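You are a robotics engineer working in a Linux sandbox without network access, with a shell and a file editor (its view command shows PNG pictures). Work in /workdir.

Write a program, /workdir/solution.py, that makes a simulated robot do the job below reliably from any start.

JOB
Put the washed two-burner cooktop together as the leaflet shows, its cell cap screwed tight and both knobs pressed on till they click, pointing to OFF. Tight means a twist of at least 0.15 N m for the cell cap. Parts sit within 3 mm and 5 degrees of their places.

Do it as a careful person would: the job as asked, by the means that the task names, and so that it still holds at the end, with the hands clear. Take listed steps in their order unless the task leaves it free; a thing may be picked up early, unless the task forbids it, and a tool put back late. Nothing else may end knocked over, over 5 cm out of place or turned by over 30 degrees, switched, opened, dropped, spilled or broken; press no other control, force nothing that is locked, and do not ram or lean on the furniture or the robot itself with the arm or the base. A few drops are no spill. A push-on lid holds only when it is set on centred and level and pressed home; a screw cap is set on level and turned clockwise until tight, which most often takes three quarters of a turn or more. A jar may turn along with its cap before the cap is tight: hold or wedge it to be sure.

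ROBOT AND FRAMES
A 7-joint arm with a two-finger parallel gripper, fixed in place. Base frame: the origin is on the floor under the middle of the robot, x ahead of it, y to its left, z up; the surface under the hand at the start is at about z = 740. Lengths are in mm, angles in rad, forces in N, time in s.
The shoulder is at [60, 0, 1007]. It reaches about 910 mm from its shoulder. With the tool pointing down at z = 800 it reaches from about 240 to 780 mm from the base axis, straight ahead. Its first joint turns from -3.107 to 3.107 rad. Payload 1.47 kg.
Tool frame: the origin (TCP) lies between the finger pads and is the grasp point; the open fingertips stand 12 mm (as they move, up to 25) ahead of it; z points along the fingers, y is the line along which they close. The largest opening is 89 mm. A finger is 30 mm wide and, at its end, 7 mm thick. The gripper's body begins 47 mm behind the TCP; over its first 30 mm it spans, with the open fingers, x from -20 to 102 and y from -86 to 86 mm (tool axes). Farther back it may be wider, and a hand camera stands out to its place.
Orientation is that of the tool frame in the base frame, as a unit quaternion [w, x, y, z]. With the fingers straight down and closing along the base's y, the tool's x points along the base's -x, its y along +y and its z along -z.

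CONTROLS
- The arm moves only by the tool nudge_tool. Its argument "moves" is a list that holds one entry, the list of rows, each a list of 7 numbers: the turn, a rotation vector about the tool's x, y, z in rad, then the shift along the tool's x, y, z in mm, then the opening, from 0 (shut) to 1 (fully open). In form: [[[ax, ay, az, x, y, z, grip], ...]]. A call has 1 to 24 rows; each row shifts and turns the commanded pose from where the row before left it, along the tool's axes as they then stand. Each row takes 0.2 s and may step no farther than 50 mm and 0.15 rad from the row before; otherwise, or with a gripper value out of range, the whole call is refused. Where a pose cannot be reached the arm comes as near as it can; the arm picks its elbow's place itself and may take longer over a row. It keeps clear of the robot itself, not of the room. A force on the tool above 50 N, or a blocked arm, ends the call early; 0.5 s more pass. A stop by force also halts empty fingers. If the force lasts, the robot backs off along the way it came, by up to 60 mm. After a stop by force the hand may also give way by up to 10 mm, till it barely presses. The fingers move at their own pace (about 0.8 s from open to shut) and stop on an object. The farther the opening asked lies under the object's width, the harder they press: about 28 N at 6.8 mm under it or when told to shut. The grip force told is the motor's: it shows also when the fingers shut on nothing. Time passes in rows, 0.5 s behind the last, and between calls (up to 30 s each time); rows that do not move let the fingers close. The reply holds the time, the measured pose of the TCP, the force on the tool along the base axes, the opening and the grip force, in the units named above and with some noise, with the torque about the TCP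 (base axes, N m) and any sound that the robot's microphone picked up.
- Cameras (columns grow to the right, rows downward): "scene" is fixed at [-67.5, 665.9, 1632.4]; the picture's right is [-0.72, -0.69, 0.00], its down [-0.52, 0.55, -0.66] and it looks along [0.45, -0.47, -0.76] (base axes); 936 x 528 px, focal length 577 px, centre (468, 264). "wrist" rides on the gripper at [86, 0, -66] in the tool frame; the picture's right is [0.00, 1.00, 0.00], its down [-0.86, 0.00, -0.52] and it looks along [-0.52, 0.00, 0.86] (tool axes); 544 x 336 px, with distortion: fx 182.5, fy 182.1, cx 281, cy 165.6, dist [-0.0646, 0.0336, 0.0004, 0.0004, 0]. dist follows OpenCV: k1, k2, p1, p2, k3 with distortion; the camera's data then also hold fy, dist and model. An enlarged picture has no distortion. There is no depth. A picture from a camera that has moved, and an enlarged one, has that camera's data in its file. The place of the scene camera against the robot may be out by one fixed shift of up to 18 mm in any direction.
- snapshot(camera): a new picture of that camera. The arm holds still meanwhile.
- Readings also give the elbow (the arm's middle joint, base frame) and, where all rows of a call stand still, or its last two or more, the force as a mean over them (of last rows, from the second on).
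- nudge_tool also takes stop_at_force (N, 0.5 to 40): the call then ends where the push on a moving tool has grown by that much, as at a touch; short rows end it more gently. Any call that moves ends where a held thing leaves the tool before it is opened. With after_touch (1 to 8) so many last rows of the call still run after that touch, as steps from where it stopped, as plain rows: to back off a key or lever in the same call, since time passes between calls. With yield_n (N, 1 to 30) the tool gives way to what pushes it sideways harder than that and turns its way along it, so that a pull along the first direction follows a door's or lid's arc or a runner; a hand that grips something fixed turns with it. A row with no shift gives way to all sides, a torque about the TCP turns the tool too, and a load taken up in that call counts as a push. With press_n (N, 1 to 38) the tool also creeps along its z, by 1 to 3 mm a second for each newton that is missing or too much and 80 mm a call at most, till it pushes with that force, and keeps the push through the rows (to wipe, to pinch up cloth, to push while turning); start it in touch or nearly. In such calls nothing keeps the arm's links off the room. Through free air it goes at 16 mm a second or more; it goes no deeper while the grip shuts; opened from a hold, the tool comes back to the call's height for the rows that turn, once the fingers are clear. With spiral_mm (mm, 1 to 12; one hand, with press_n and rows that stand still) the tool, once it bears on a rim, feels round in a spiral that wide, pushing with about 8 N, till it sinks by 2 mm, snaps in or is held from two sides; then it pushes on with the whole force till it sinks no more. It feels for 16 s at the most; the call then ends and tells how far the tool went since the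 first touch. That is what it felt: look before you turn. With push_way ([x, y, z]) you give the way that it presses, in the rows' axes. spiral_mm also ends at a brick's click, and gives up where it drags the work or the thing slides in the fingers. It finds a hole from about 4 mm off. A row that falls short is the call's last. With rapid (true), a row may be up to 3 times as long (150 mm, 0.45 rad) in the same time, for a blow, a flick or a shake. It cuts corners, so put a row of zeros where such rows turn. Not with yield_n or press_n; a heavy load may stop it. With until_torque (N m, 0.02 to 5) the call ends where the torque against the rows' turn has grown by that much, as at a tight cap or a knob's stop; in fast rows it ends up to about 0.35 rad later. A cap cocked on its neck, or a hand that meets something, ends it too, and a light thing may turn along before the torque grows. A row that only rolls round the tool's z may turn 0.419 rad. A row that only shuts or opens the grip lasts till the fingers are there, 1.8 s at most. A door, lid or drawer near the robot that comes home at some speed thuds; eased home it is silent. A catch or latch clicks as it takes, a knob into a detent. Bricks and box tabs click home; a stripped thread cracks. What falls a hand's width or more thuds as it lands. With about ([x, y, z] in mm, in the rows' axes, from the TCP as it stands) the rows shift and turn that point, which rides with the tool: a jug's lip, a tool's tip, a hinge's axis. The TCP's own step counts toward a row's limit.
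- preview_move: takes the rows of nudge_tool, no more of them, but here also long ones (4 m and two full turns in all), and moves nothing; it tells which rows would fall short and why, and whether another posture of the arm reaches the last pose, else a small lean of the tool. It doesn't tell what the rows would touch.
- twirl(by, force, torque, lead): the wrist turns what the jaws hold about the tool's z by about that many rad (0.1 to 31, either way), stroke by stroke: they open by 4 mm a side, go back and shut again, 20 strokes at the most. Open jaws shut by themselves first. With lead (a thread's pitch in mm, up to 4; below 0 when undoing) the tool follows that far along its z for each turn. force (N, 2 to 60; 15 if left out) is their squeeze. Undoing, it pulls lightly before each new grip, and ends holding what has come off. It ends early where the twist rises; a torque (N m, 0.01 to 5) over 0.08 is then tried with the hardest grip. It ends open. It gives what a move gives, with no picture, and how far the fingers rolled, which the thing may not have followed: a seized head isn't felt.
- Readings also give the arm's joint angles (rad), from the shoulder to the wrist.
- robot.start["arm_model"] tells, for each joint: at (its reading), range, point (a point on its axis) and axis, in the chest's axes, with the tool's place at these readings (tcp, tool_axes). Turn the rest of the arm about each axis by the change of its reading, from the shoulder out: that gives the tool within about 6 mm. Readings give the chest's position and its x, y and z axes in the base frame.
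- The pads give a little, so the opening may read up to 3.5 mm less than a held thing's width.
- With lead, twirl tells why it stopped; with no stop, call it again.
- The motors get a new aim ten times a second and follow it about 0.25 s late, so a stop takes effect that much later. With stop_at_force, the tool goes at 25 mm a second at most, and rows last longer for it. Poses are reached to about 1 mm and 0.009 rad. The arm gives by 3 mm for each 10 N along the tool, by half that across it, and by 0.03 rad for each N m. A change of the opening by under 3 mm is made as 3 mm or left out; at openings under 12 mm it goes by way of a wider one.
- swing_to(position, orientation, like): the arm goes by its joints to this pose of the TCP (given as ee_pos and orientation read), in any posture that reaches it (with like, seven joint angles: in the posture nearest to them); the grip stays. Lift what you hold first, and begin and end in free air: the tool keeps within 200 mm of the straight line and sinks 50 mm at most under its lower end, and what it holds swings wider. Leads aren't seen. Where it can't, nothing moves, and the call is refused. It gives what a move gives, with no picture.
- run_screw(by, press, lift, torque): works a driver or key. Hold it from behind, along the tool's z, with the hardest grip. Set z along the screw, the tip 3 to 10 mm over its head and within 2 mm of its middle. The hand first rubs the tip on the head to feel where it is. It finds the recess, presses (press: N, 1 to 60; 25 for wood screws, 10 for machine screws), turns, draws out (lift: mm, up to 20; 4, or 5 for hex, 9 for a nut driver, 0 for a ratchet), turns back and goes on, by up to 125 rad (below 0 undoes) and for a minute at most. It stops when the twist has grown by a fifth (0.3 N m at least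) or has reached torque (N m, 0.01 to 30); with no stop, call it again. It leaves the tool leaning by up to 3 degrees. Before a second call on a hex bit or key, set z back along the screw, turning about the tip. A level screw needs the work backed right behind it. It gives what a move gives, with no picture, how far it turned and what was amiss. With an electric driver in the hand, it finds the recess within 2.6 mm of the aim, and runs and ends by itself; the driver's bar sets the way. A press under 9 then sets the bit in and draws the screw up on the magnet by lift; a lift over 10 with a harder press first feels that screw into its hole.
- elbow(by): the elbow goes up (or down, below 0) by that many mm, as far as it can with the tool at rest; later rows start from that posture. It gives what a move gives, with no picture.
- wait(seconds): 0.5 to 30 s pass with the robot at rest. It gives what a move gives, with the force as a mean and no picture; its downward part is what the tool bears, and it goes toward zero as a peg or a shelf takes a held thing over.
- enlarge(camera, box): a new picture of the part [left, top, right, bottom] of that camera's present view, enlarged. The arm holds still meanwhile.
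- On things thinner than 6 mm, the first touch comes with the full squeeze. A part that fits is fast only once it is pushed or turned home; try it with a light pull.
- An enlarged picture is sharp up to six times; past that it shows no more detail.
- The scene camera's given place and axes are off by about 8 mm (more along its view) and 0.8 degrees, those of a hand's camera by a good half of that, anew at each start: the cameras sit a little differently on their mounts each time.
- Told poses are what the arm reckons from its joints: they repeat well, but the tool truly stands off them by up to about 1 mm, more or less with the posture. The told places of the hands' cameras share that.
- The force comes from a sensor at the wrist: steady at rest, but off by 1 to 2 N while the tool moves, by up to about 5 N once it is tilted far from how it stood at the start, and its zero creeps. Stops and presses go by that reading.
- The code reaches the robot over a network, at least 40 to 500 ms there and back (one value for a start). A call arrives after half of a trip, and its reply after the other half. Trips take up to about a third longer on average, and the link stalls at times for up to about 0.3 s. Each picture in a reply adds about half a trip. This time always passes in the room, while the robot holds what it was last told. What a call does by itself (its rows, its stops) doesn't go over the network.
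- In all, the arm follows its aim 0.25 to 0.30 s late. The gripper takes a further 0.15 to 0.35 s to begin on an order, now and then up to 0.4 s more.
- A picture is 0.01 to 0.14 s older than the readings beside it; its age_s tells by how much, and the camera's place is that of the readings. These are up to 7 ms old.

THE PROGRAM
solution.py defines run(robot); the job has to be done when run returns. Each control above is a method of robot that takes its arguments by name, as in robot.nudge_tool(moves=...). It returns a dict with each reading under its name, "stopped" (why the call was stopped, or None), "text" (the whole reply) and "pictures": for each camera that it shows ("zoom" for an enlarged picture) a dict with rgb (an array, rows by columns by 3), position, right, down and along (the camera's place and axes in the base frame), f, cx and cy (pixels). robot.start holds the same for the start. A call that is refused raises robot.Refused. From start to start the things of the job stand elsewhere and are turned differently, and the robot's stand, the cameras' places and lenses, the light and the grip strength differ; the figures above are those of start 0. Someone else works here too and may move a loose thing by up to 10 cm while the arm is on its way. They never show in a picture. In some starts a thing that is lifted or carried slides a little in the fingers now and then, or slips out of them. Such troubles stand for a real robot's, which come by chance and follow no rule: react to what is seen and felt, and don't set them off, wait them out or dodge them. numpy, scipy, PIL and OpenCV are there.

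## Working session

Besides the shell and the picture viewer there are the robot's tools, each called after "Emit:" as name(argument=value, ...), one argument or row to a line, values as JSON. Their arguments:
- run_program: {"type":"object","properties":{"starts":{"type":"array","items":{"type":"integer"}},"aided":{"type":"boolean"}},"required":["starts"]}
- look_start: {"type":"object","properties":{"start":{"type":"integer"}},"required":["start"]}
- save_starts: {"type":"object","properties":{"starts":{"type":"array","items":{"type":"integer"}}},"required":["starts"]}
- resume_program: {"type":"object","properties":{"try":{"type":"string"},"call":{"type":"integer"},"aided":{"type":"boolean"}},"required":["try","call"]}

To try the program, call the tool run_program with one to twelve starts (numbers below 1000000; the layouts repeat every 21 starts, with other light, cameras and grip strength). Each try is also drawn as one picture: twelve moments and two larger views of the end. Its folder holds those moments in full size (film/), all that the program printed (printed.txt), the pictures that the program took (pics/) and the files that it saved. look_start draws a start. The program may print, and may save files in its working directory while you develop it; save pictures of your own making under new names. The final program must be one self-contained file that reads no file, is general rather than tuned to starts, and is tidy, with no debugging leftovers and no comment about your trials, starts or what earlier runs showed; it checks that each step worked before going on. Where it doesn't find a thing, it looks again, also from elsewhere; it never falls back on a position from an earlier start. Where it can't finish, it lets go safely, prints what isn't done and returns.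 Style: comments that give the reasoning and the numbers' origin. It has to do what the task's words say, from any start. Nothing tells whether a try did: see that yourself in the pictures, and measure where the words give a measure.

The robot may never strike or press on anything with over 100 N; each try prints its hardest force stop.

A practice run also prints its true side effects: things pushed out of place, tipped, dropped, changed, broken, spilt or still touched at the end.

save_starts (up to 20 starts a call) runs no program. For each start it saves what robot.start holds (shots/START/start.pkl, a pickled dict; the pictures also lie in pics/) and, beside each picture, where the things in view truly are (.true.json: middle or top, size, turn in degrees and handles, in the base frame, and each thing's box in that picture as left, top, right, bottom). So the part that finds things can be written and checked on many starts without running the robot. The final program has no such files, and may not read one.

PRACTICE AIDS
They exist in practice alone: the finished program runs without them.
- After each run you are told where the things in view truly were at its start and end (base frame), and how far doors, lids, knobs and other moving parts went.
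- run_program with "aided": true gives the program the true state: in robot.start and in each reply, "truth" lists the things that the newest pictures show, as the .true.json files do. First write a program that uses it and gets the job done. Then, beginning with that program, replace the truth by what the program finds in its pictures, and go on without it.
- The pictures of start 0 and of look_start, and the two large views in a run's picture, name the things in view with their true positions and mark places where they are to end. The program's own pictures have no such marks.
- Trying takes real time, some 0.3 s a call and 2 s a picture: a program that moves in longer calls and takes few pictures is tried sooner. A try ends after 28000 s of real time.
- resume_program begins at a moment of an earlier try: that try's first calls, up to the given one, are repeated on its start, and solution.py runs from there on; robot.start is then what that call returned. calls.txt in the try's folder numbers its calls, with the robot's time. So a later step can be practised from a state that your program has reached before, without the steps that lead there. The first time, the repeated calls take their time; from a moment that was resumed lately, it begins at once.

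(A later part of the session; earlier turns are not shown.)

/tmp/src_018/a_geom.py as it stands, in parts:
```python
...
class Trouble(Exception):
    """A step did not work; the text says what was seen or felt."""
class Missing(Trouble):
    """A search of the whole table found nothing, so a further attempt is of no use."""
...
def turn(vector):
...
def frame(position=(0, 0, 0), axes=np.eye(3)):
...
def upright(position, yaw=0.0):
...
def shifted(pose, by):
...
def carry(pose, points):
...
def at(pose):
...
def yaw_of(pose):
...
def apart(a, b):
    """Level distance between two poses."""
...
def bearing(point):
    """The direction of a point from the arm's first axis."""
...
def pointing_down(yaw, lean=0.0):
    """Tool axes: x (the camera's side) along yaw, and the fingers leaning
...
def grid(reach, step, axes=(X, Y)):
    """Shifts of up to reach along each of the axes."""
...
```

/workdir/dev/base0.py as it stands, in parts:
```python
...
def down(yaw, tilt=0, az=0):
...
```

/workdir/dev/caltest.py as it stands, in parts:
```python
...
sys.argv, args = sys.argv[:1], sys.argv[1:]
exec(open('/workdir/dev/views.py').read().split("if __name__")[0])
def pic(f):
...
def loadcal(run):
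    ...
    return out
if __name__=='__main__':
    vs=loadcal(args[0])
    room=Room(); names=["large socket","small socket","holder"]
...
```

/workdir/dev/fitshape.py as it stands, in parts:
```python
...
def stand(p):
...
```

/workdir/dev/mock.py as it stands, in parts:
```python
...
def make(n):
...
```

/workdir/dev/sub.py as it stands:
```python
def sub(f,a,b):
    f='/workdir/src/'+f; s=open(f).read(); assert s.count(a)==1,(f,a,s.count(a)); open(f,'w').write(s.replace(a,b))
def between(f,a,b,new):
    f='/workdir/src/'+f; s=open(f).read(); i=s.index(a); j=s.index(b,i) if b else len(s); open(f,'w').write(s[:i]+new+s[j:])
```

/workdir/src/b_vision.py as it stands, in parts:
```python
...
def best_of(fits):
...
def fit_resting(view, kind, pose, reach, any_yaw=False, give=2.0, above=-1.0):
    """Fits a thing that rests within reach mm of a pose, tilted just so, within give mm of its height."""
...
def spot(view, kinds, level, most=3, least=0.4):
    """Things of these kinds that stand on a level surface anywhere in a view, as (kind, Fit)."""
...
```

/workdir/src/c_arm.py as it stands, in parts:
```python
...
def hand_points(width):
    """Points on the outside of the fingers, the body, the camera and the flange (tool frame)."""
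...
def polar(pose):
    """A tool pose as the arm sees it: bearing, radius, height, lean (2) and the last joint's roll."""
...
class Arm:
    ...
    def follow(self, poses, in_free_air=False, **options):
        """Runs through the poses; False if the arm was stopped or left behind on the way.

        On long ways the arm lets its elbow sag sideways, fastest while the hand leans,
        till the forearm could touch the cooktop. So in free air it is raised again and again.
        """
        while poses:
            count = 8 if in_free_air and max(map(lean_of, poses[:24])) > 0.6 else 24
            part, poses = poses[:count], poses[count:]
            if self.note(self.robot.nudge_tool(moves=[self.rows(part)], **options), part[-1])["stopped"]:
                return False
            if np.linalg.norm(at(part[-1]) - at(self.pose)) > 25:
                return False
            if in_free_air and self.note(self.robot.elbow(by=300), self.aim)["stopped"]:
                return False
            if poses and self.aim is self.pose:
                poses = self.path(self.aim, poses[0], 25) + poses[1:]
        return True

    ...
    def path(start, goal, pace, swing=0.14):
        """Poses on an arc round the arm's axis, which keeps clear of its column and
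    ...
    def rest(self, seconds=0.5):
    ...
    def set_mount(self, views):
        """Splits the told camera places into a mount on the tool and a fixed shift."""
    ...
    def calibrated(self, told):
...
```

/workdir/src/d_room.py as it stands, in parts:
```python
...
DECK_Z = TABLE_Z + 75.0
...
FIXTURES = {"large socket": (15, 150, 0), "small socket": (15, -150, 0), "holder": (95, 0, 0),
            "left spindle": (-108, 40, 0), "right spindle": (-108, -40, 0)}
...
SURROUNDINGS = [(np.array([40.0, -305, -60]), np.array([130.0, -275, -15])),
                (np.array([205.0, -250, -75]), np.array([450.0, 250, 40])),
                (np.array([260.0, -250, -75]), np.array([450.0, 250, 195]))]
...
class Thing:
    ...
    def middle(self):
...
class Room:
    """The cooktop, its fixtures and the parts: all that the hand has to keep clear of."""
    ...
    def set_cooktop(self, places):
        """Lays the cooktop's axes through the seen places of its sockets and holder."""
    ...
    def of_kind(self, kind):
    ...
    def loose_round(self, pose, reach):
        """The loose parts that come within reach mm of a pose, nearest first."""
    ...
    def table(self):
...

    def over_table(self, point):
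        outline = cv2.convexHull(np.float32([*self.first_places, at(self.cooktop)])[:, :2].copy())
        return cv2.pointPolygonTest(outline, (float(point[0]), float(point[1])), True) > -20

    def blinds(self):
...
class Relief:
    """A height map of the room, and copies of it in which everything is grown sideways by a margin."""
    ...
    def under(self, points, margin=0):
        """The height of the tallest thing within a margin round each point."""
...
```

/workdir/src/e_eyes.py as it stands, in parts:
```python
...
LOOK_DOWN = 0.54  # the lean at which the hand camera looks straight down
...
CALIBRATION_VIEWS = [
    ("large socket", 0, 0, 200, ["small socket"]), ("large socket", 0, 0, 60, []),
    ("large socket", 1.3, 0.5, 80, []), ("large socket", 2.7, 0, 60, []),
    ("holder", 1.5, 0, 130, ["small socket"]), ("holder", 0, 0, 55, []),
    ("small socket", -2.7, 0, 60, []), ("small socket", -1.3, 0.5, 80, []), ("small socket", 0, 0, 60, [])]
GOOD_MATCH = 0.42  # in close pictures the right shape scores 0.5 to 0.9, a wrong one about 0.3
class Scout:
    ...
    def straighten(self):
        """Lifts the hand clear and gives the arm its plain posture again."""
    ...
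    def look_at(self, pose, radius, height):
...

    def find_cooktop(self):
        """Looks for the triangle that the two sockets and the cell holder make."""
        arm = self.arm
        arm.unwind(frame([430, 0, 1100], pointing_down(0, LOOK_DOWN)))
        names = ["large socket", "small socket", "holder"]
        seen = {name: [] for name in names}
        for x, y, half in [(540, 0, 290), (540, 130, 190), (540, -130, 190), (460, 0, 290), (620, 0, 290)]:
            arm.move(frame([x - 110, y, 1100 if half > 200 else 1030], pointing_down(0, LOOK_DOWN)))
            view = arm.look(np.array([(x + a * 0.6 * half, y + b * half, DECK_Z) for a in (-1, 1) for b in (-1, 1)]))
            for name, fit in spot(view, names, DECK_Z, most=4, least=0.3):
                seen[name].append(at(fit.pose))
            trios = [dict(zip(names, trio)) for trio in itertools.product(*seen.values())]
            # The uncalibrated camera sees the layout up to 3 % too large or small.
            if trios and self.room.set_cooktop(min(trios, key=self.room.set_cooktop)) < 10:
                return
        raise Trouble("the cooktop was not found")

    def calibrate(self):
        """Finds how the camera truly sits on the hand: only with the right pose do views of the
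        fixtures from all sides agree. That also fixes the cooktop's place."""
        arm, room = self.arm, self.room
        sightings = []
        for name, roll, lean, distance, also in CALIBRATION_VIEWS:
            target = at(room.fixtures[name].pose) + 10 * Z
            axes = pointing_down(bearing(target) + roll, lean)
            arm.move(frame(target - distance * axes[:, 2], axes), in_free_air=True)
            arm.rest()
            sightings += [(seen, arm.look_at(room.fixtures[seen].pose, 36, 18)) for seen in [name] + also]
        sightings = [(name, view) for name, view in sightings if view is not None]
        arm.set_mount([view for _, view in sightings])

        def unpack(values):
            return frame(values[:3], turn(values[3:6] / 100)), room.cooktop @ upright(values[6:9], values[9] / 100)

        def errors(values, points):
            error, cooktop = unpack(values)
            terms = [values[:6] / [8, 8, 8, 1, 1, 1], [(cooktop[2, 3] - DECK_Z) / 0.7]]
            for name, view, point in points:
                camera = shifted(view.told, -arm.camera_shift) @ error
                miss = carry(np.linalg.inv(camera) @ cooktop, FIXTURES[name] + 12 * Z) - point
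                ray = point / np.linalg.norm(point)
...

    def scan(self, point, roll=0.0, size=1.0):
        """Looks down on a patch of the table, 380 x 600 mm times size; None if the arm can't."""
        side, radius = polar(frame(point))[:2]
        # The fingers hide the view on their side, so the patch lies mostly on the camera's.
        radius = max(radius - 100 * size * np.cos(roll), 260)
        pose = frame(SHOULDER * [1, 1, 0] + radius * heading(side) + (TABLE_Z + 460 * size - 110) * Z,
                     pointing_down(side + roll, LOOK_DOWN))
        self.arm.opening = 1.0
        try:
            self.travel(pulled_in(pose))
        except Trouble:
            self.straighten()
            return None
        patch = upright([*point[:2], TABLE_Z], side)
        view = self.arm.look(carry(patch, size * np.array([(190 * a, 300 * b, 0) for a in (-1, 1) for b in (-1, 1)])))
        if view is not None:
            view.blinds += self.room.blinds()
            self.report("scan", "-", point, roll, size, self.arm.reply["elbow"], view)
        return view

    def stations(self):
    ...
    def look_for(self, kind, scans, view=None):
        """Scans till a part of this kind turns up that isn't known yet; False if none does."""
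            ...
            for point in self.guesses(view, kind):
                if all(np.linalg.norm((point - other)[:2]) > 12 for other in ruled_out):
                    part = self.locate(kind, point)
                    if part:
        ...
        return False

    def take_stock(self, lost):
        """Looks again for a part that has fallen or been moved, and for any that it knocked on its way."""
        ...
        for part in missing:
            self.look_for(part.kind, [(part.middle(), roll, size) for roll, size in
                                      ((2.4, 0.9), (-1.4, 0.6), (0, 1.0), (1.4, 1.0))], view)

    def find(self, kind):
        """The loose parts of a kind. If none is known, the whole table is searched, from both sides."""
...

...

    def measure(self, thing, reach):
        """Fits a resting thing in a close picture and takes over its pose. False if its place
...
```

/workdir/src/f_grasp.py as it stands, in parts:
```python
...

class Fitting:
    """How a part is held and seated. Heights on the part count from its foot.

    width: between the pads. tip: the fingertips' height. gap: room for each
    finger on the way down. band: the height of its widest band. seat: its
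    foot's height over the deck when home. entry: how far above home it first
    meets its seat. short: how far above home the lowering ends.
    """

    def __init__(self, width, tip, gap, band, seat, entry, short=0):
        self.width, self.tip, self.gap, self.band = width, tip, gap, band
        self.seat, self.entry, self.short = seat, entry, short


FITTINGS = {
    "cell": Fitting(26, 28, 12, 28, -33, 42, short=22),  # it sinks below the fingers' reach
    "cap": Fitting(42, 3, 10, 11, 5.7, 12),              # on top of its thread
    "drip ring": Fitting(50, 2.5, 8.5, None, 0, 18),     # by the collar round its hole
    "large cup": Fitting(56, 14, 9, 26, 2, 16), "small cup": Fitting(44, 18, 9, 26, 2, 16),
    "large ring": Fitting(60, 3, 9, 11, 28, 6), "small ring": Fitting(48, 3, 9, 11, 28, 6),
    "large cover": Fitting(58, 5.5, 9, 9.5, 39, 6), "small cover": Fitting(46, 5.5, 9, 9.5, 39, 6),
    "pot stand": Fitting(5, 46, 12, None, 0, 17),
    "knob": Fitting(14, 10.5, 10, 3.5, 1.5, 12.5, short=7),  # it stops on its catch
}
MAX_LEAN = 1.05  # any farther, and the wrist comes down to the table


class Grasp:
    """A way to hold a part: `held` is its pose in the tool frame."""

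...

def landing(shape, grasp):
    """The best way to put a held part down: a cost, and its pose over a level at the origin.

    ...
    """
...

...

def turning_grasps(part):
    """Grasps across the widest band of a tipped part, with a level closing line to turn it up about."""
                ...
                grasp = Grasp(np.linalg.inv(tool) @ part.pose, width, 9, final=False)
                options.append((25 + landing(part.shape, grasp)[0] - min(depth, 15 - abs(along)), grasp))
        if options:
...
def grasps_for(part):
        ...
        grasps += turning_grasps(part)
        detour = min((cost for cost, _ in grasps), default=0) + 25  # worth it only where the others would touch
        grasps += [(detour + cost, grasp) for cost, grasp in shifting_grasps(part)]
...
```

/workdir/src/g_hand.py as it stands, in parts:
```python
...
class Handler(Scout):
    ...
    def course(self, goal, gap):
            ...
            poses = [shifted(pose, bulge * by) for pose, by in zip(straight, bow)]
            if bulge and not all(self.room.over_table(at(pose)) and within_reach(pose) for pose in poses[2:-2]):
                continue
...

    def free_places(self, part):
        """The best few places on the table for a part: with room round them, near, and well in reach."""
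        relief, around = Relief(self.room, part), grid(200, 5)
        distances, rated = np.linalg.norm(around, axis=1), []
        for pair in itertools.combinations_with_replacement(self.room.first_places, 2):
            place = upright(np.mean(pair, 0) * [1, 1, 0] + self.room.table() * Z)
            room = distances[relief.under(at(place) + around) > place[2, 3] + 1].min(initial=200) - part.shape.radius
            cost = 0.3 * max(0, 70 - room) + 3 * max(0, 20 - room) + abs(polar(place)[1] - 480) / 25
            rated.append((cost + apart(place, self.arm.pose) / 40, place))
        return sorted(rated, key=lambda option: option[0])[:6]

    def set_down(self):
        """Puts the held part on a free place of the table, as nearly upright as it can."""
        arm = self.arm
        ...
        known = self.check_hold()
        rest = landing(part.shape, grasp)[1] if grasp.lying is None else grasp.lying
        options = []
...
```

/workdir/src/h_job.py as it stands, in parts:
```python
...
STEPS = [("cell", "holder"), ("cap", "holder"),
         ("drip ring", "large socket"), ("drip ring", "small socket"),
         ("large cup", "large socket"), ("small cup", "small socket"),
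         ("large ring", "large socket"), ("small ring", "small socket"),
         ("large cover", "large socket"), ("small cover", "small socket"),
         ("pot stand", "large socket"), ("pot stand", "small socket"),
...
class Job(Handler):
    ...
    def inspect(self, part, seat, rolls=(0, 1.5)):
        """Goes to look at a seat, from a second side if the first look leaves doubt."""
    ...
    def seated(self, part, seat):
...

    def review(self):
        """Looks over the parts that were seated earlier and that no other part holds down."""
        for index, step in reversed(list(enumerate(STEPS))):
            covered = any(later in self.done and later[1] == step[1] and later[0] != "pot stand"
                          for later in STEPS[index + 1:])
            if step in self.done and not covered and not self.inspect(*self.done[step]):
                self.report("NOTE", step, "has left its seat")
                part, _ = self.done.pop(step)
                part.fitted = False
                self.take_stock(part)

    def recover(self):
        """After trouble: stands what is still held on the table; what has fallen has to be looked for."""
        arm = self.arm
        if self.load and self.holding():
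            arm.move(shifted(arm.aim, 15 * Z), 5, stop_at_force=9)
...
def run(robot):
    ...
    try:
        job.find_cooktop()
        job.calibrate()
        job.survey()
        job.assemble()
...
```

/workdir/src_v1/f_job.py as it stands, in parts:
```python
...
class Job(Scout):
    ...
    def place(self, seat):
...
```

View /tmp/m.png

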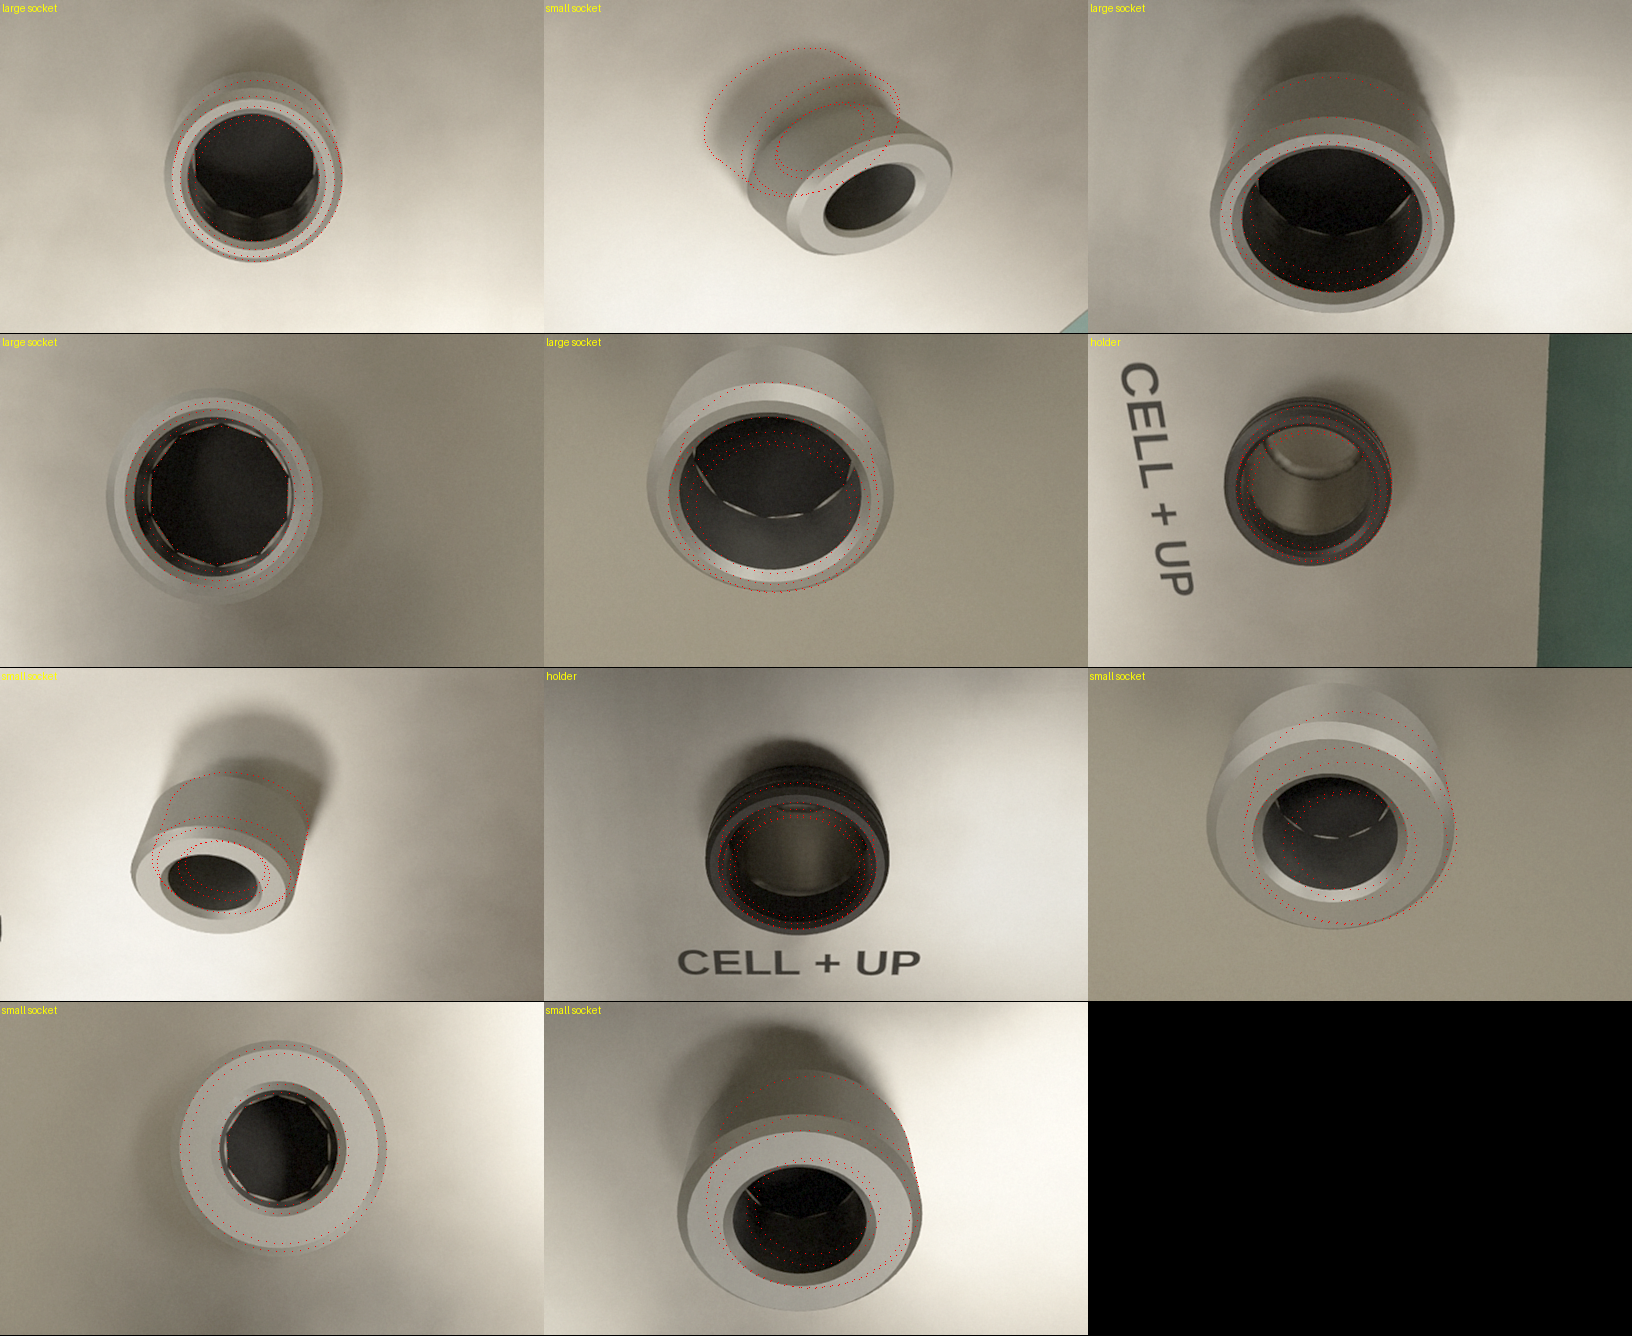

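```bash
cd /workdir && rm -rf /tmp/src_026 && cp -r src /tmp/src_026 && cat > /tmp/e.py <<'EOF'
import sys; sys.path.insert(0,'/workdir/dev')
from sub import *
between('e_eyes.py','    def find_cooktop(self):','    def scan(self','''    def find_cooktop(self):
        """Looks for the triangle that the two sockets and the cell holder make. The camera may sit
        nearer or farther than told, which shows in the triangle's size."""
        arm, room = self.arm, self.room
        arm.camera_error = np.eye(4)
        arm.unwind(frame([430, 0, 1100], pointing_down(0, LOOK_DOWN)))
        names = ["large socket", "small socket", "holder"]
        seen = {nearer: {name: [] for name in names} for nearer in range(-24, 25, 8)}
        for x, y, half in [(540, 0, 290), (540, 130, 190), (540, -130, 190), (460, 0, 290), (620, 0, 290)]:
            arm.move(frame([x - 110, y, 1100 if half > 200 else 1030], pointing_down(0, LOOK_DOWN)))
            view = arm.look(np.array([(x + a * 0.6 * half, y + b * half, DECK_Z) for a in (-1, 1) for b in (-1, 1)]))
            trios = []
            for nearer, places in seen.items():
                view.camera = view.told @ frame(nearer * Z)
                for name, fit in spot(view, names, DECK_Z, most=4, least=0.3):
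                    places[name].append(at(fit.pose))
                trios += [(nearer, dict(zip(names, trio))) for trio in itertools.product(*places.values())]
            if trios:
                nearer, trio = min(trios, key=lambda option: room.set_cooktop(option[1]))
                self.report("triangle", nearer, room.set_cooktop(trio), at(room.cooktop))
                if room.set_cooktop(trio) < 7:
                    arm.camera_error = frame(nearer * Z)
                    return
        raise Trouble("the cooktop was not found")

    def sight_fixtures(self, twist):
        """Pictures of the sockets and the holder from all sides, as (name, view)."""
        arm, fixtures = self.arm, self.room.fixtures
        sightings = []
        for name, roll, lean, distance, also in CALIBRATION_VIEWS:
            target = at(fixtures[name].pose) + 10 * Z
            axes = pointing_down(bearing(target) + roll * twist, lean)
            arm.move(frame(target - distance * axes[:, 2], axes), in_free_air=True)
            arm.rest()
            sightings += [(seen, arm.look_at(fixtures[seen].pose, 40, 18)) for seen in [name] + also]
        return [(name, view) for name, view in sightings if view is not None]

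    def calibrate(self, sightings):
        """Finds how the camera truly sits on the hand: only with the right pose do views of the
        fixtures from all sides agree. That also fixes the cooktop's place. False if they don't agree."""
        arm, room = self.arm, self.room
        arm.set_mount([view for _, view in sightings])

        def unpack(values):
            return frame(values[:3], turn(values[3:6] / 100)), room.cooktop @ upright(values[6:9], values[9] / 100)

        def errors(values, points):
            error, cooktop = unpack(values)
            terms = [values[:6] / [8, 8, 8, 1, 1, 1], [(cooktop[2, 3] - DECK_Z) / 0.7]]
            for name, view, point in points:
                camera = shifted(view.told, -arm.camera_shift) @ error
                miss = carry(np.linalg.inv(camera) @ cooktop, FIXTURES[name] + 12 * Z) - point
                ray = point / np.linalg.norm(point)
                # Across the line of sight a fit is good to 0.25 mm, along it to 1 % of the distance.
                terms += [(miss - ray * (miss @ ray)) / 0.25, [miss @ ray / (0.01 * np.linalg.norm(point))]]
            return np.concatenate(terms)

        for reach, depths in ((20, (-14, -7, 0, 7, 14)), (8, (-5, 0, 5)), (3, (0,)), (2, (0,))):
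            points = []
            for name, view in sightings:
                view.camera = arm.calibrated(view.told)
                poses = [shifted(room.fixtures[name].pose, depth * view.camera[:3, 2]) for depth in depths]
                fit = best_of(fit_resting(view, name, pose, reach, give=max(4, reach / 2)) for pose in poses)
                if fit.match > GOOD_MATCH:
                    points.append((name, view, carry(np.linalg.inv(view.camera), at(fit.pose) + 12 * Z)))
            best = least_squares(errors, np.zeros(10), args=(points,), loss="soft_l1")
            arm.camera_error, cooktop = unpack(best.x)
            room.set_cooktop({name: carry(cooktop, np.array(place)) for name, place in FIXTURES.items()})
        self.report("calibration", best.x[:6], at(room.cooktop), 100 * yaw_of(room.cooktop), len(points), np.median(np.abs(best.fun)), np.abs(best.fun).max(), arm.camera_shift, at(arm.mount))
        return len(points) >= 8 and np.median(np.abs(best.fun)) < 0.45

    def get_bearings(self):
        for twist in (1.0, 0.85, 0.7):
            self.find_cooktop()
            if self.calibrate(self.sight_fixtures(twist)):
                return
            self.straighten()
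        raise Trouble("the views of the cooktop do not agree")

''')
sub('h_job.py','''        job.find_cooktop()
        job.calibrate()
''','''        job.get_bearings()
''')
EOF
python3 /tmp/e.py; cat > dev/caltest2.py <<'EOF'
import sys, time
_a=sys.argv[:]; exec(open('/workdir/dev/caltest.py').read().split("if __name__=='__main__':\n    vs")[0]); args=_a[1:]
class FA(Arm):
    def __init__(s, views): s.views=list(views); s.camera_shift=np.zeros(3); s.camera_error=np.eye(4); s.mount=np.eye(4)
    def unwind(s,p): pass
    def move(s,*a,**k): pass
    def look(s,p): return s.views.pop(0)
class S(Scout):
    def __init__(s,views): s.arm=FA(views); s.room=Room()
    def report(s,*t): print('  ',*[round(x,2) if isinstance(x,float) else x for x in t[:7]])
order=[s for n,_,_,_,also in CALIBRATION_VIEWS for s in [n]+also]
amp=float(args[0]); rng=np.random.default_rng(int(args[1]))
for run in args[2:]:
    vs=loadcal(run)
    e=rng.normal(size=6)*[4.5,4.5,8,.008,.008,.008]*amp
    for v in vs: v.told=v.camera=v.told@frame(e[:3],turn(e[3:]))
    print(run,'added',e[:3],e[3:]*100); t=time.time()
    s=S(vs[:1])
    try: s.find_cooktop()
    except Exception as x: print('   FIND FAILED',repr(x)); continue
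    print('   ok' if s.calibrate(list(zip(order,vs[1:]))) else '   BAD', round(time.time()-t))
EOF
python3 dev/caltest2.py 0 0 026_start28 026_start27 026_start30 026_start21
```

```text
026_start28 added [ 0. -0.  0.] [ 0. -0.  0.]
   triangle 16 2.09 [517.58   1.33 815.  ]
   calibration [ 4.12  2.69 20.76  0.24 -0.25 -0.16] [515.05  -1.05 815.45] -0.06 11 0.25 2.6
   ok 40
026_start27 added [ 0.  0. -0.] [-0. -0.  0.]
   triangle 8 1.97 [561.3   1.  815. ]
   calibration [ 0.29 -4.12 12.28  0.07  0.08  0.56] [565.8   -0.19 815.79] -0.03 11 0.14 1.54
   ok 39
026_start30 added [-0. -0. -0.] [-0. -0. -0.]
   triangle -16 2.71 [508.3  95.7 815. ]
   calibration [ -1.28  -2.88 -12.1    0.29  -0.67   0.18] [513.84  99.71 815.47] 0.08 11 0.11 1.51
   ok 35
026_start21 added [ 0.  0. -0.] [ 0. -0.  0.]
   triangle 0 2.45 [566.94   0.99 815.  ]
   calibration [ 3.08  3.17  2.65  0.32 -0.47 -0.85] [565.55   0.74 815.23] -0.01 11 0.2 1.22
   ok 29
```

```bash
cd /workdir && sed -i 's|values\[:6\] / \[8, 8, 8, 1, 1, 1\]|values[:6] / [8, 8, 16, 1, 1, 1]|' src/e_eyes.py && (python3 dev/caltest2.py 1.3 1 026_start22 026_start23 026_start24 026_start25 026_start26 026_start29 026_start31 026_start32 > /tmp/c1.txt 2>&1 &) ; python3 dev/caltest2.py 1.5 2 018_start0 018_start10 018_start11 018_start12 018_start17 018_start18 018_start19 018_start2 > /tmp/c2.txt 2>&1; sleep 20; cat /tmp/c1.txt /tmp/c2.txt
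```

```text
026_start22 added [2.02 4.81 3.44] [-1.36  0.94  0.46]
   triangle 0 1.27 [497.7   -1.93 815.  ]
   calibration [  0.92 -12.08   2.5    1.23  -0.66  -0.31] [514.58  -0.23 815.43] 0.09 11 0.26 1.51
   ok 30
026_start23 added [-3.14  3.4   3.79] [0.31 0.03 0.57]
   triangle -8 2.08 [512.21   8.69 815.  ]
   calibration [ 6.86  0.06 -5.09  0.45 -0.02  0.07] [514.98   2.43 815.74] 0.34 11 0.09 1.1
   ok 28
026_start24 added [-4.31 -0.95 -5.01] [ 0.62  0.04 -0.3 ]
   triangle 16 4.13 [514.44 106.11 815.  ]
   calibration [ 4.33 -2.33  4.31 -1.06  1.06 -0.18] [515.99 100.23 815.81] 0.12 11 0.15 1.16
   ok 31
026_start25 added [-4.57 -1.5   0.08] [-0.29  1.35  1.05]
   triangle 0 2.11 [512.66  -1.02 815.  ]
   calibration [ 6.73  0.46  1.31  0.51 -1.57 -1.85] [515.46  -0.34 815.62] 0.04 11 0.13 1.85
   ok 36
026_start26 added [-15.86 -11.05  -1.82] [-0.44  0.22  0.23]
   triangle 8 2.38 [521.39 -79.88 815.  ]
   calibration [19.14  9.6   5.45  0.19 -0.22 -0.07] [514.38 -99.29 815.46] 0.06 11 0.13 2.39
   ok 35
026_start29 added [12.39 -6.51 -3.93] [2.12 0.67 0.69]
   triangle 8 1.03 [527.98 -20.72 815.  ]
   calibration [-14.78   3.68   5.47  -2.14  -1.34  -1.35] [516.22   0.72 815.55] 0.09 11 0.18 2.14
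   ok 37
026_start31 added [-3.01 -9.64  1.74] [ 0.11 -1.28 -0.71]
   triangle 0 2.15 [524.89  11.91 815.  ]
   calibration [ 0.67 10.07  0.29 -0.29  2.14  1.29] [514.75   1.31 815.58] 0.18 11 0.12 2.14
   ok 36
026_start32 added [-0.42 -5.53 -1.02] [ 0.1   0.04 -0.53]
   triangle 0 1.89 [524.24  -2.56 815.  ]
   calibration [-1.62  7.42  0.01 -0.61 -0.29  0.74] [515.64  -0.36 815.71] -0.03 11 0.15 1.01
   ok 40
018_start0 added [ 1.28 -3.53 -4.96] [-2.93  2.16  1.37]
   triangle 8 3.42 [555.75 -12.34 815.  ]
   calibration [-0.3   4.05 12.6   3.51 -2.68 -0.86] [565.53  -0.64 815.42] 0.11 11 0.22 3.51
   ok 32
018_start10 added [-2.2   5.22  3.37] [-0.66  1.17 -0.37]
   triangle -8 2.41 [500.68   2.01 815.  ]
   calibration [ 6.45 -8.34 -1.31  1.45 -1.02 -0.07] [514.28  -0.08 815.73] 0.05 11 0.13 1.45
   ok 27
018_start11 added [-2.22 -5.35  5.46] [-0.12  0.65 -0.73]
   triangle -16 2.41 [520.05   1.06 815.  ]
   calibration [  0.83   3.38 -10.64  -0.04  -0.25  -0.11] [515.29   1.07 815.69] 0.01 11 0.1 1.07
   ok 32
018_start12 added [ 0.86 -6.02 10.1 ] [0.23 0.4  0.49]
   triangle -8 1.96 [520.88  -5.95 815.  ]
   calibration [-1.71  4.19 -7.96 -0.52 -0.96 -1.04] [515.97   0.77 815.79] 0.06 11 0.14 1.18
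   ok 36
018_start17 added [-6.82  5.29 24.68] [-1.97 -2.08 -1.81]
   triangle -24 3.19 [502.15 -81.15 815.  ]
   calibration [  8.38  -3.54 -27.34   2.61   1.41   2.07] [515.76 -98.12 815.53] 0.16 11 0.2 2.61
   ok 36
018_start18 added [ 5.68  0.87 12.94] [0.87 0.25 0.34]
   triangle -8 2.39 [515.23  -9.4  815.  ]
   calibration [ -4.99  -0.58 -10.3   -0.8   -0.99  -0.54] [514.25  -0.01 815.75] 0.04 11 0.13 1.07
   ok 38
018_start19 added [ -1.15   5.86 -13.56] [-0.51  0.29  2.16]
   triangle 8 3.25 [550.5    1.32 815.  ]
   calibration [  5.83 -10.28  10.72   0.89  -0.63  -2.17] [564.96  -1.02 815.74] 0.0 11 0.11 2.17
   ok 37
018_start2 added [-5.16 -7.28 -6.76] [ 1.16 -0.28  1.59]
   triangle 0 2.3 [528.07   1.03 815.  ]
   calibration [ 3.27  8.65  4.39 -0.99 -0.33 -2.44] [515.63   0.53 815.68] 0.03 11 0.13 2.44
   ok 41
```

```bash
cd /workdir && for r in runs/026*; do echo "== $r"; grep -E "mode|toppled|hemmed|^[0-9]+s locate |set down|RECOVERED|FAILED" $r/log.txt | grep -A400 "mode A" | sed -E 's/ +/ /g' | awk '/toppled/{printf "\n%s %s %s: ", $1,$4,$5} /hemmed/{printf "<%s> ",$4} / locate /{match($0,/\] [0-9.]+ [0-9.]+/); s=substr($0,RSTART+2,RLENGTH-2); split(s,a," "); if (a[2]>0.42) printf "T%s ", a[1]} /set down/{match($0,/\] [0-9.]+ -?[0-9.]+/); s=substr($0,RSTART+2,RLENGTH-2); split(s,a," "); printf "(%s,%d) ", a[1],a[2]} /RECOVERED/{printf "OK "} /FAILED/{printf "FAILED "}'; echo; done
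```

```text
== runs/026_start21

164s large ring: T3.14 <shift> (3.14,0) T3.14 (1.20,20) T0.00 OK (0.00,0) 
413s cell [374.97: T1.56 <none> (0.00,0) OK (0.00,0) 
564s small cover: T0.00 <none> (0.00,0) OK (0.00,0) 
== runs/026_start22

== runs/026_start23

200s cell [249.27: T1.55 (0.10,0) T0.00 OK (0.00,0) 
388s cell [249.27: FAILED 
868s cap [: T3.13 <shift> (3.13,0) T3.14 (1.20,28) T3.14 (1.20,28) T3.14 (1.20,27) T3.14 (1.20,28) T3.13 (1.20,23) T3.14 
== runs/026_start24

168s knob [343.89: T3.14 <shift> (3.14,0) T3.14 T3.14 (3.14,0) T3.14 T3.14 (3.14,0) T3.14 (1.20,27) T3.13 (1.20,27) 
== runs/026_start25

== runs/026_start26

186s large ring: T0.00 <shift> OK (0.00,0) 
302s cap [: T3.12 <shift> (3.12,0) T3.13 (1.20,21) T3.13 (1.20,22) T3.13 (1.20,22) T3.14 (1.20,26) T3.12 (1.20,20) T3.13 (1.20,22) T3.13 (3.13,0) T3.14 (1.20,26) T3.14 (1.25,33) T3.13 (3.13,0) T3.13 (1.20,21) T3.14 FAILED 
== runs/026_start27

== runs/026_start28

== runs/026_start29

== runs/026_start30

== runs/026_start31

175s cell [239.16: FAILED 
525s cap [: T3.13 <none> (0.00,0) (1.20,20) T3.13 (1.20,22) T3.13 (1.20,27) T3.14 (1.20,26) T3.14 (1.20,26) T3.12 FAILED FAILED 
1264s large cover: T0.00 
== runs/026_start32
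```

```bash
cd /workdir && cat > /tmp/e.py <<'EOF'
import sys; sys.path.insert(0,'/workdir/dev')
from sub import *
sub('c_arm.py','''            if poses and self.aim is self.pose:
                poses = self.path(self.aim, poses[0], 25) + poses[1:]
''','''            if poses:  # the aim has changed a little, which must not make the next row too long
                poses = self.path(self.aim, poses[0], 44) + poses[1:]
''')
between('f_grasp.py','class Fitting:','MAX_LEAN = ','''class Fitting:
    """How a part is held and seated. Heights on the part count from its foot.

    width: between the pads. tip: the fingertips' height. gap: room for each
    finger on the way down. band: the height of its widest band. seat: its
    foot's height over the deck when home. entry: how far above home it first
    meets its seat. short: how far above home the lowering ends. side: the
    tilt at which it can lie on its side; a disc can't.
    """

    def __init__(self, width, tip, gap, band, seat, entry, short=0, side=None):
        self.width, self.tip, self.gap, self.band = width, tip, gap, band
        self.seat, self.entry, self.short, self.side = seat, entry, short, side


FITTINGS = {
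    "cell": Fitting(26, 28, 12, 28, -33, 42, short=22, side=1.57),  # it sinks below the fingers' reach
    "cap": Fitting(42, 3, 10, 11, 5.7, 12, side=1.57),              # on top of its thread
    "drip ring": Fitting(50, 2.5, 8.5, None, 0, 18),                # by the collar round its hole
    "large cup": Fitting(56, 14, 9, 26, 2, 16, side=1.4),
    "small cup": Fitting(44, 18, 9, 26, 2, 16, side=1.4),
    "large ring": Fitting(60, 3, 9, 11, 28, 6),
    "small ring": Fitting(48, 3, 9, 11, 28, 6),
    "large cover": Fitting(58, 5.5, 9, 9.5, 39, 6),
    "small cover": Fitting(46, 5.5, 9, 9.5, 39, 6),
    "pot stand": Fitting(5, 46, 12, None, 0, 17),
    "knob": Fitting(14, 10.5, 10, 3.5, 1.5, 12.5, short=7, side=2.1),  # it stops on its catch
}
''')
between('f_grasp.py','def landing(','def turning_grasps','''def landing(part, grasp):
    """The best way to put a held part down: a cost, and its pose over a level at the origin.

    A part that was picked up on its head can't be turned all the way before the
    hand meets the table. A disc is let go at a tilt and a little high: from under
    1.2 rad it falls the right way. A taller part would topple back, so it is laid
    on its side, to be stood up from there.
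    """
    tool, side = np.linalg.inv(grasp.held), FITTINGS[part.kind].side
    hinge = tool[:3, 1] * [1, 1, 0] / np.linalg.norm(tool[:2, 1])
    tilts = np.arange(-44, 45) * 0.05

    def lowest(points):
        return (np.outer(np.cos(tilts), points[:, 2]) + np.outer(np.sin(tilts), np.cross(hinge, points)[:, 2])).min(1)

    def beyond(limit):
        return 200 * np.maximum(np.abs(tilts) - limit, 0)

    foot = lowest(part.shape.skin)
    fall = np.maximum(foot + 1 - lowest(carry(tool, hand_points(grasp.width))), 0)
    cost = 40 * np.abs(tilts) + beyond(0.7 if side else 1.2) + 0.8 * fall
    if side:
        cost = np.minimum(cost, 70 + 10 * np.abs(np.abs(tilts) - side) + beyond(side) + 3 * fall)
    cost += 1000 * (lowest(-tool[None, :3, 2]) < np.cos(MAX_LEAN))
    best = cost.argmin()
    return cost[best], frame((fall - foot)[best] * Z, turn(hinge * tilts[best]))


''')
sub('f_grasp.py','landing(part.shape, grasp)[0]','landing(part, grasp)[0]')
sub('g_hand.py','landing(part.shape, grasp)[1]','landing(part, grasp)[1]')
sub('f_grasp.py','default=0) + 25 ','default=0) + 35 ')
sub('d_room.py','''    def over_table(self, point):
        outline = cv2.convexHull(np.float32([*self.first_places, at(self.cooktop)])[:, :2].copy())
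        return cv2.pointPolygonTest(outline, (float(point[0]), float(point[1])), True) > -20
''','''    def inland(self, point):
        """How far a point lies within the part of the table on which things were seen to stand."""
        outline = cv2.convexHull(np.float32([*self.first_places, at(self.cooktop)])[:, :2].copy())
        return cv2.pointPolygonTest(outline, (float(point[0]), float(point[1])), True)

    def at_leaflet(self, point):
        local, (low, high) = carry(np.linalg.inv(self.cooktop), point), SURROUNDINGS[1]
        return local[0] > low[0] - 10 and low[1] < local[1] < high[1]
''')
sub('g_hand.py','self.room.over_table(at(pose)) and','self.room.inland(at(pose)) > -20 and')
between('g_hand.py','    def free_places','    def set_down','''    def free_places(self, part):
        """The best few places on the table for a part: with room round them, near, well in reach
        and away from the table's edge, over which it could roll."""
        relief, around = Relief(self.room, part), grid(200, 5)
        distances, rated = np.linalg.norm(around, axis=1), []
        for pair in itertools.combinations_with_replacement(self.room.first_places, 2):
            place = upright(np.mean(pair, 0) * [1, 1, 0] + self.room.table() * Z)
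            room = distances[relief.under(at(place) + around) > place[2, 3] + 1].min(initial=200) - part.shape.radius
            cost = 0.3 * max(0, 70 - room) + 3 * max(0, 20 - room) + 0.1 * max(0, 80 - self.room.inland(at(place)))
            rated.append((cost + abs(polar(place)[1] - 480) / 25 + apart(place, self.arm.pose) / 40, place))
        return sorted(rated, key=lambda option: option[0])[:12]

''')
sub('e_eyes.py','''                if all(np.linalg.norm((point - other)[:2]) > 12 for other in ruled_out):
''','''                fresh = all(np.linalg.norm((point - other)[:2]) > 12 for other in ruled_out)
                if fresh and not self.room.at_leaflet(point):
''')
sub('e_eyes.py','''            self.look_for(part.kind, [(part.middle(), roll, size) for roll, size in
                                      ((2.4, 0.9), (-1.4, 0.6), (0, 1.0), (1.4, 1.0))], view)
''','''            near = [(part.middle(), roll, size) for roll, size in ((2.4, 0.9), (-1.4, 0.6), (0, 1.0), (1.4, 1.0))]
            self.look_for(part.kind, near + self.whole_table(), view)
''')
between('e_eyes.py','    def find(self, kind):','    def measure(','''    def whole_table(self):
        """Scans that cover the table and the cooktop from both sides."""
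        points = self.stations() + [at(self.room.fixtures[name].pose) for name in ("small socket", "large socket")]
        return [(point, roll) for roll in (0, 2.4) for point in points]

    def find(self, kind):
        """The loose parts of a kind; if none is known, one is searched for."""
        def loose():
            return [part for part in self.room.of_kind(kind) if not part.fitted]

        if not loose() and not self.look_for(kind, self.whole_table()):
            raise Missing(f"no loose {kind} was found")
        return loose()

''')
between('h_job.py','    def review(self):','    def recover','''    def review(self):
        """Looks over the parts that were seated earlier, but for those that lie under another."""
        for index, step in reversed(list(enumerate(STEPS))):
            covered = any(later in self.done and later[1] == step[1] and later[0] != "pot stand"
                          for later in STEPS[index + 1:])
            if step not in self.done or covered:
                continue
            part, seat = self.done[step]
            if not self.room.loose_round(seat, part.shape.radius) and not self.inspect(part, seat):
                self.report("NOTE", step, "has left its seat")
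                del self.done[step]
                part.fitted = False
                self.take_stock(part)

''')
EOF
python3 /tmp/e.py; cat dev/loctest.py; grep -n "locate " runs/026_start24/log.txt | tail -12; grep -n "locate \|dropped" runs/026_start30/log.txt | head -30
```

```text
exec(open('/workdir/dev/views.py').read().split("if __name__")[0])
import re,time
ims=[]
for spec in sys.argv[1:]:
    r,_,only=spec.partition(':')
    L=open(rundir(r)+'/log.txt').read()
    for m in re.finditer(r'locate ([a-z ]+) \[(.*?)\] (\S+) (\S+) (\S+) \[(.*?)\] \[v(\d+)\]',L):
        n=int(m.group(7))
        if only and str(n) not in only.split(','): continue
        kind=m.group(1); p=np.array([float(x) for x in m.group(6).split()]); vs=[load(r,n)[0],load(r,n+1)[0]]
        t=time.time(); f=fit_tumbled(vs,kind,p,18+0.4*SHAPES[kind].radius)
        print(r,n,kind,'was',m.group(2),m.group(3),m.group(4),'now',carry(f.pose,SHAPES[kind].middle),f"{tilt_of(f.pose):.2f} yaw {yaw_of(f.pose):.2f} m {f.match:.2f} e {f.evidence:.0f} low {carry(f.pose,SHAPES[kind].skin)[:,2].min():.1f} {time.time()-t:.0f}s")
        ims+= [draw(v,kind,f.pose,f'{r} {n}') for v in vs]
mont(ims[:16],4)
25:209s locate knob [320.24 696.88 754.5 ] 3.14 0.74 64.15 [319.67 695.56 751.59] [v14]
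40:304s locate knob [492.07 636.37 754.52] 3.14 0.77 95.78 [492.6  636.94 750.85] [v21]
48:382s locate knob [492.35 636.43 754.34] 3.14 0.75 91.23 [492.66 637.02 750.89] [v25]
62:468s locate knob [492.34 635.8  754.47] 3.14 0.70 80.30 [492.61 636.04 751.13] [v32]
70:545s locate knob [492.35 635.53 754.56] 3.14 0.76 92.59 [492.61 636.29 750.72] [v36]
84:650s locate knob [322.41 397.24 753.9 ] 3.14 0.77 64.59 [322.18 398.83 750.51] [v43]
98:746s locate knob [350.12 383.37 754.1 ] 3.13 0.77 58.19 [351.65 384.58 749.93] [v50]
115:888s locate knob [356.43 420.66 746.53] 1.15 0.25 1.83 [353.47 422.24 762.44] [v58]
123:965s locate knob [268.77 362.9  767.74] 0.66 0.25 2.03 [284.8  355.25 757.91] [v61]
126:1016s locate knob [166.85 202.07 735.51] 1.06 0.16 1.30 [168.45 233.26 758.35] [v63]
77:560s NOTE dropped small cup [529.61 -49.57 848.67]
86:614s locate small cup [526.88 -52.11 824.29] 0.00 0.36 4.09 [526.98 -52.63 840.05] [v39]
92:654s locate small cup [ 242.59 -160.65  740.03] 0.71 0.23 1.59 [ 260.06 -148.46  766.31] [v42]
95:690s locate small cup [ 610.79 -131.84  710.64] 1.22 0.00 0.00 [ 619.75 -185.83  759.52] [v44]
104:735s locate small cup [758.92 -34.26 741.24] 1.50 0.23 2.10 [744.67  -3.78 761.34] [v47]
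131:846s locate small cup [217.1  298.07 726.55] 1.67 0.21 0.73 [209.34 288.34 760.72] [v57]
138:889s locate small cup [768.42 213.71 796.75] 1.32 0.37 10.89 [764.99 221.71 761.43] [v62]
143:925s locate small cup [570.91 273.04 843.77] 1.34 0.16 1.46 [553.24 261.1  834.75] [v64]
158:993s locate small cup [527.72 -51.47 840.24] 0.43 0.63 97.85 [512.65 -63.5  835.45] [v71]
176:1073s locate large ring [306.81 134.72 747.84] 0.00 0.70 229.52 [306.4  134.81 748.17] [v80]
224:1345s NOTE dropped pot stand [457.88 434.06 829.72]
```

```bash
cd /workdir && python3 dev/loctest.py 026_start24:58 026_start30:39,71; sed -n 100,116p runs/026_start24/log.txt | cut -c1-170
```

```text
026_start24 58 knob was 356.43 420.66 746.53 1.15 0.25 now [356.43 420.61 746.45] 1.15 yaw -0.49 m 0.26 e 2 low 724.4 17s
026_start30 39 small cup was 526.88 -52.11 824.29 0.00 0.36 now [526.9  -52.09 824.3 ] 0.00 yaw -0.00 m 0.36 e 5 low 808.3 4s
026_start30 71 small cup was 527.72 -51.47 840.24 0.43 0.63 now [527.71 -51.5  840.26] 0.43 yaw 0.00 m 0.63 e 99 low 821.1 4s
746s chosen knob [  0.94 477.68 768.25  -1.    -0.33  -1.25] False 94.37 1
780s measure knob [350.17 383.4  765.99] -1.91 [-0.05  0.06 -0.25] 0.82 [v52]
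784s measure knob [350.41 383.03 765.99] -1.96 [ 0.24 -0.37  0.  ] 0.80 [v53]
787s shut 37.20 27.60 [ 1.   0.9 -0.4] [60.1, 196.1, 1231.2]
790s in hand knob [-0.41  0.02 -0.05] [-0.    0.02 -0.01] 0.85 37.20 [v54]
790s chosen knob [  0.99 470.95 793.81  -0.48  -0.77   2.58] False 25.40 1
790s convey 15.00
809s in hand knob [-0.35  0.01  0.28] [-0. -0. -0.] 0.94 37.20 [v55]
812s set down [322.48 397.   785.7 ] 1.20 27.88 [ 0.57  0.15 -0.43] [  0.99 471.05 793.3   -0.48  -0.76   2.58]
826s scan - [332.72 401.81 790.1 ] 0 0.75 [50.1, -117.0, 1280.1] [v56]
826s stock small cover [-0.44  0.42 -1.69] 0.79
826s guess knob [348.92 426.15 757.44] [341.35 443.12 751.1 ] 1.85 0.36 3.37
826s guess knob [267.8  364.15 757.44] [278.23 357.06 758.51] 3.01 0.37 2.31
859s scan - [332.72 401.81 790.1 ] 2.40 0.90 [205.7, 191.1, 1182.9] [v57]
859s guess knob [346.6  428.66 757.44] [353.47 422.24 762.44] 0.40 0.39 17.18
888s locate knob [356.43 420.66 746.53] 1.15 0.25 1.83 [353.47 422.24 762.44] [v58]
888s locate2 knob [v59]
```

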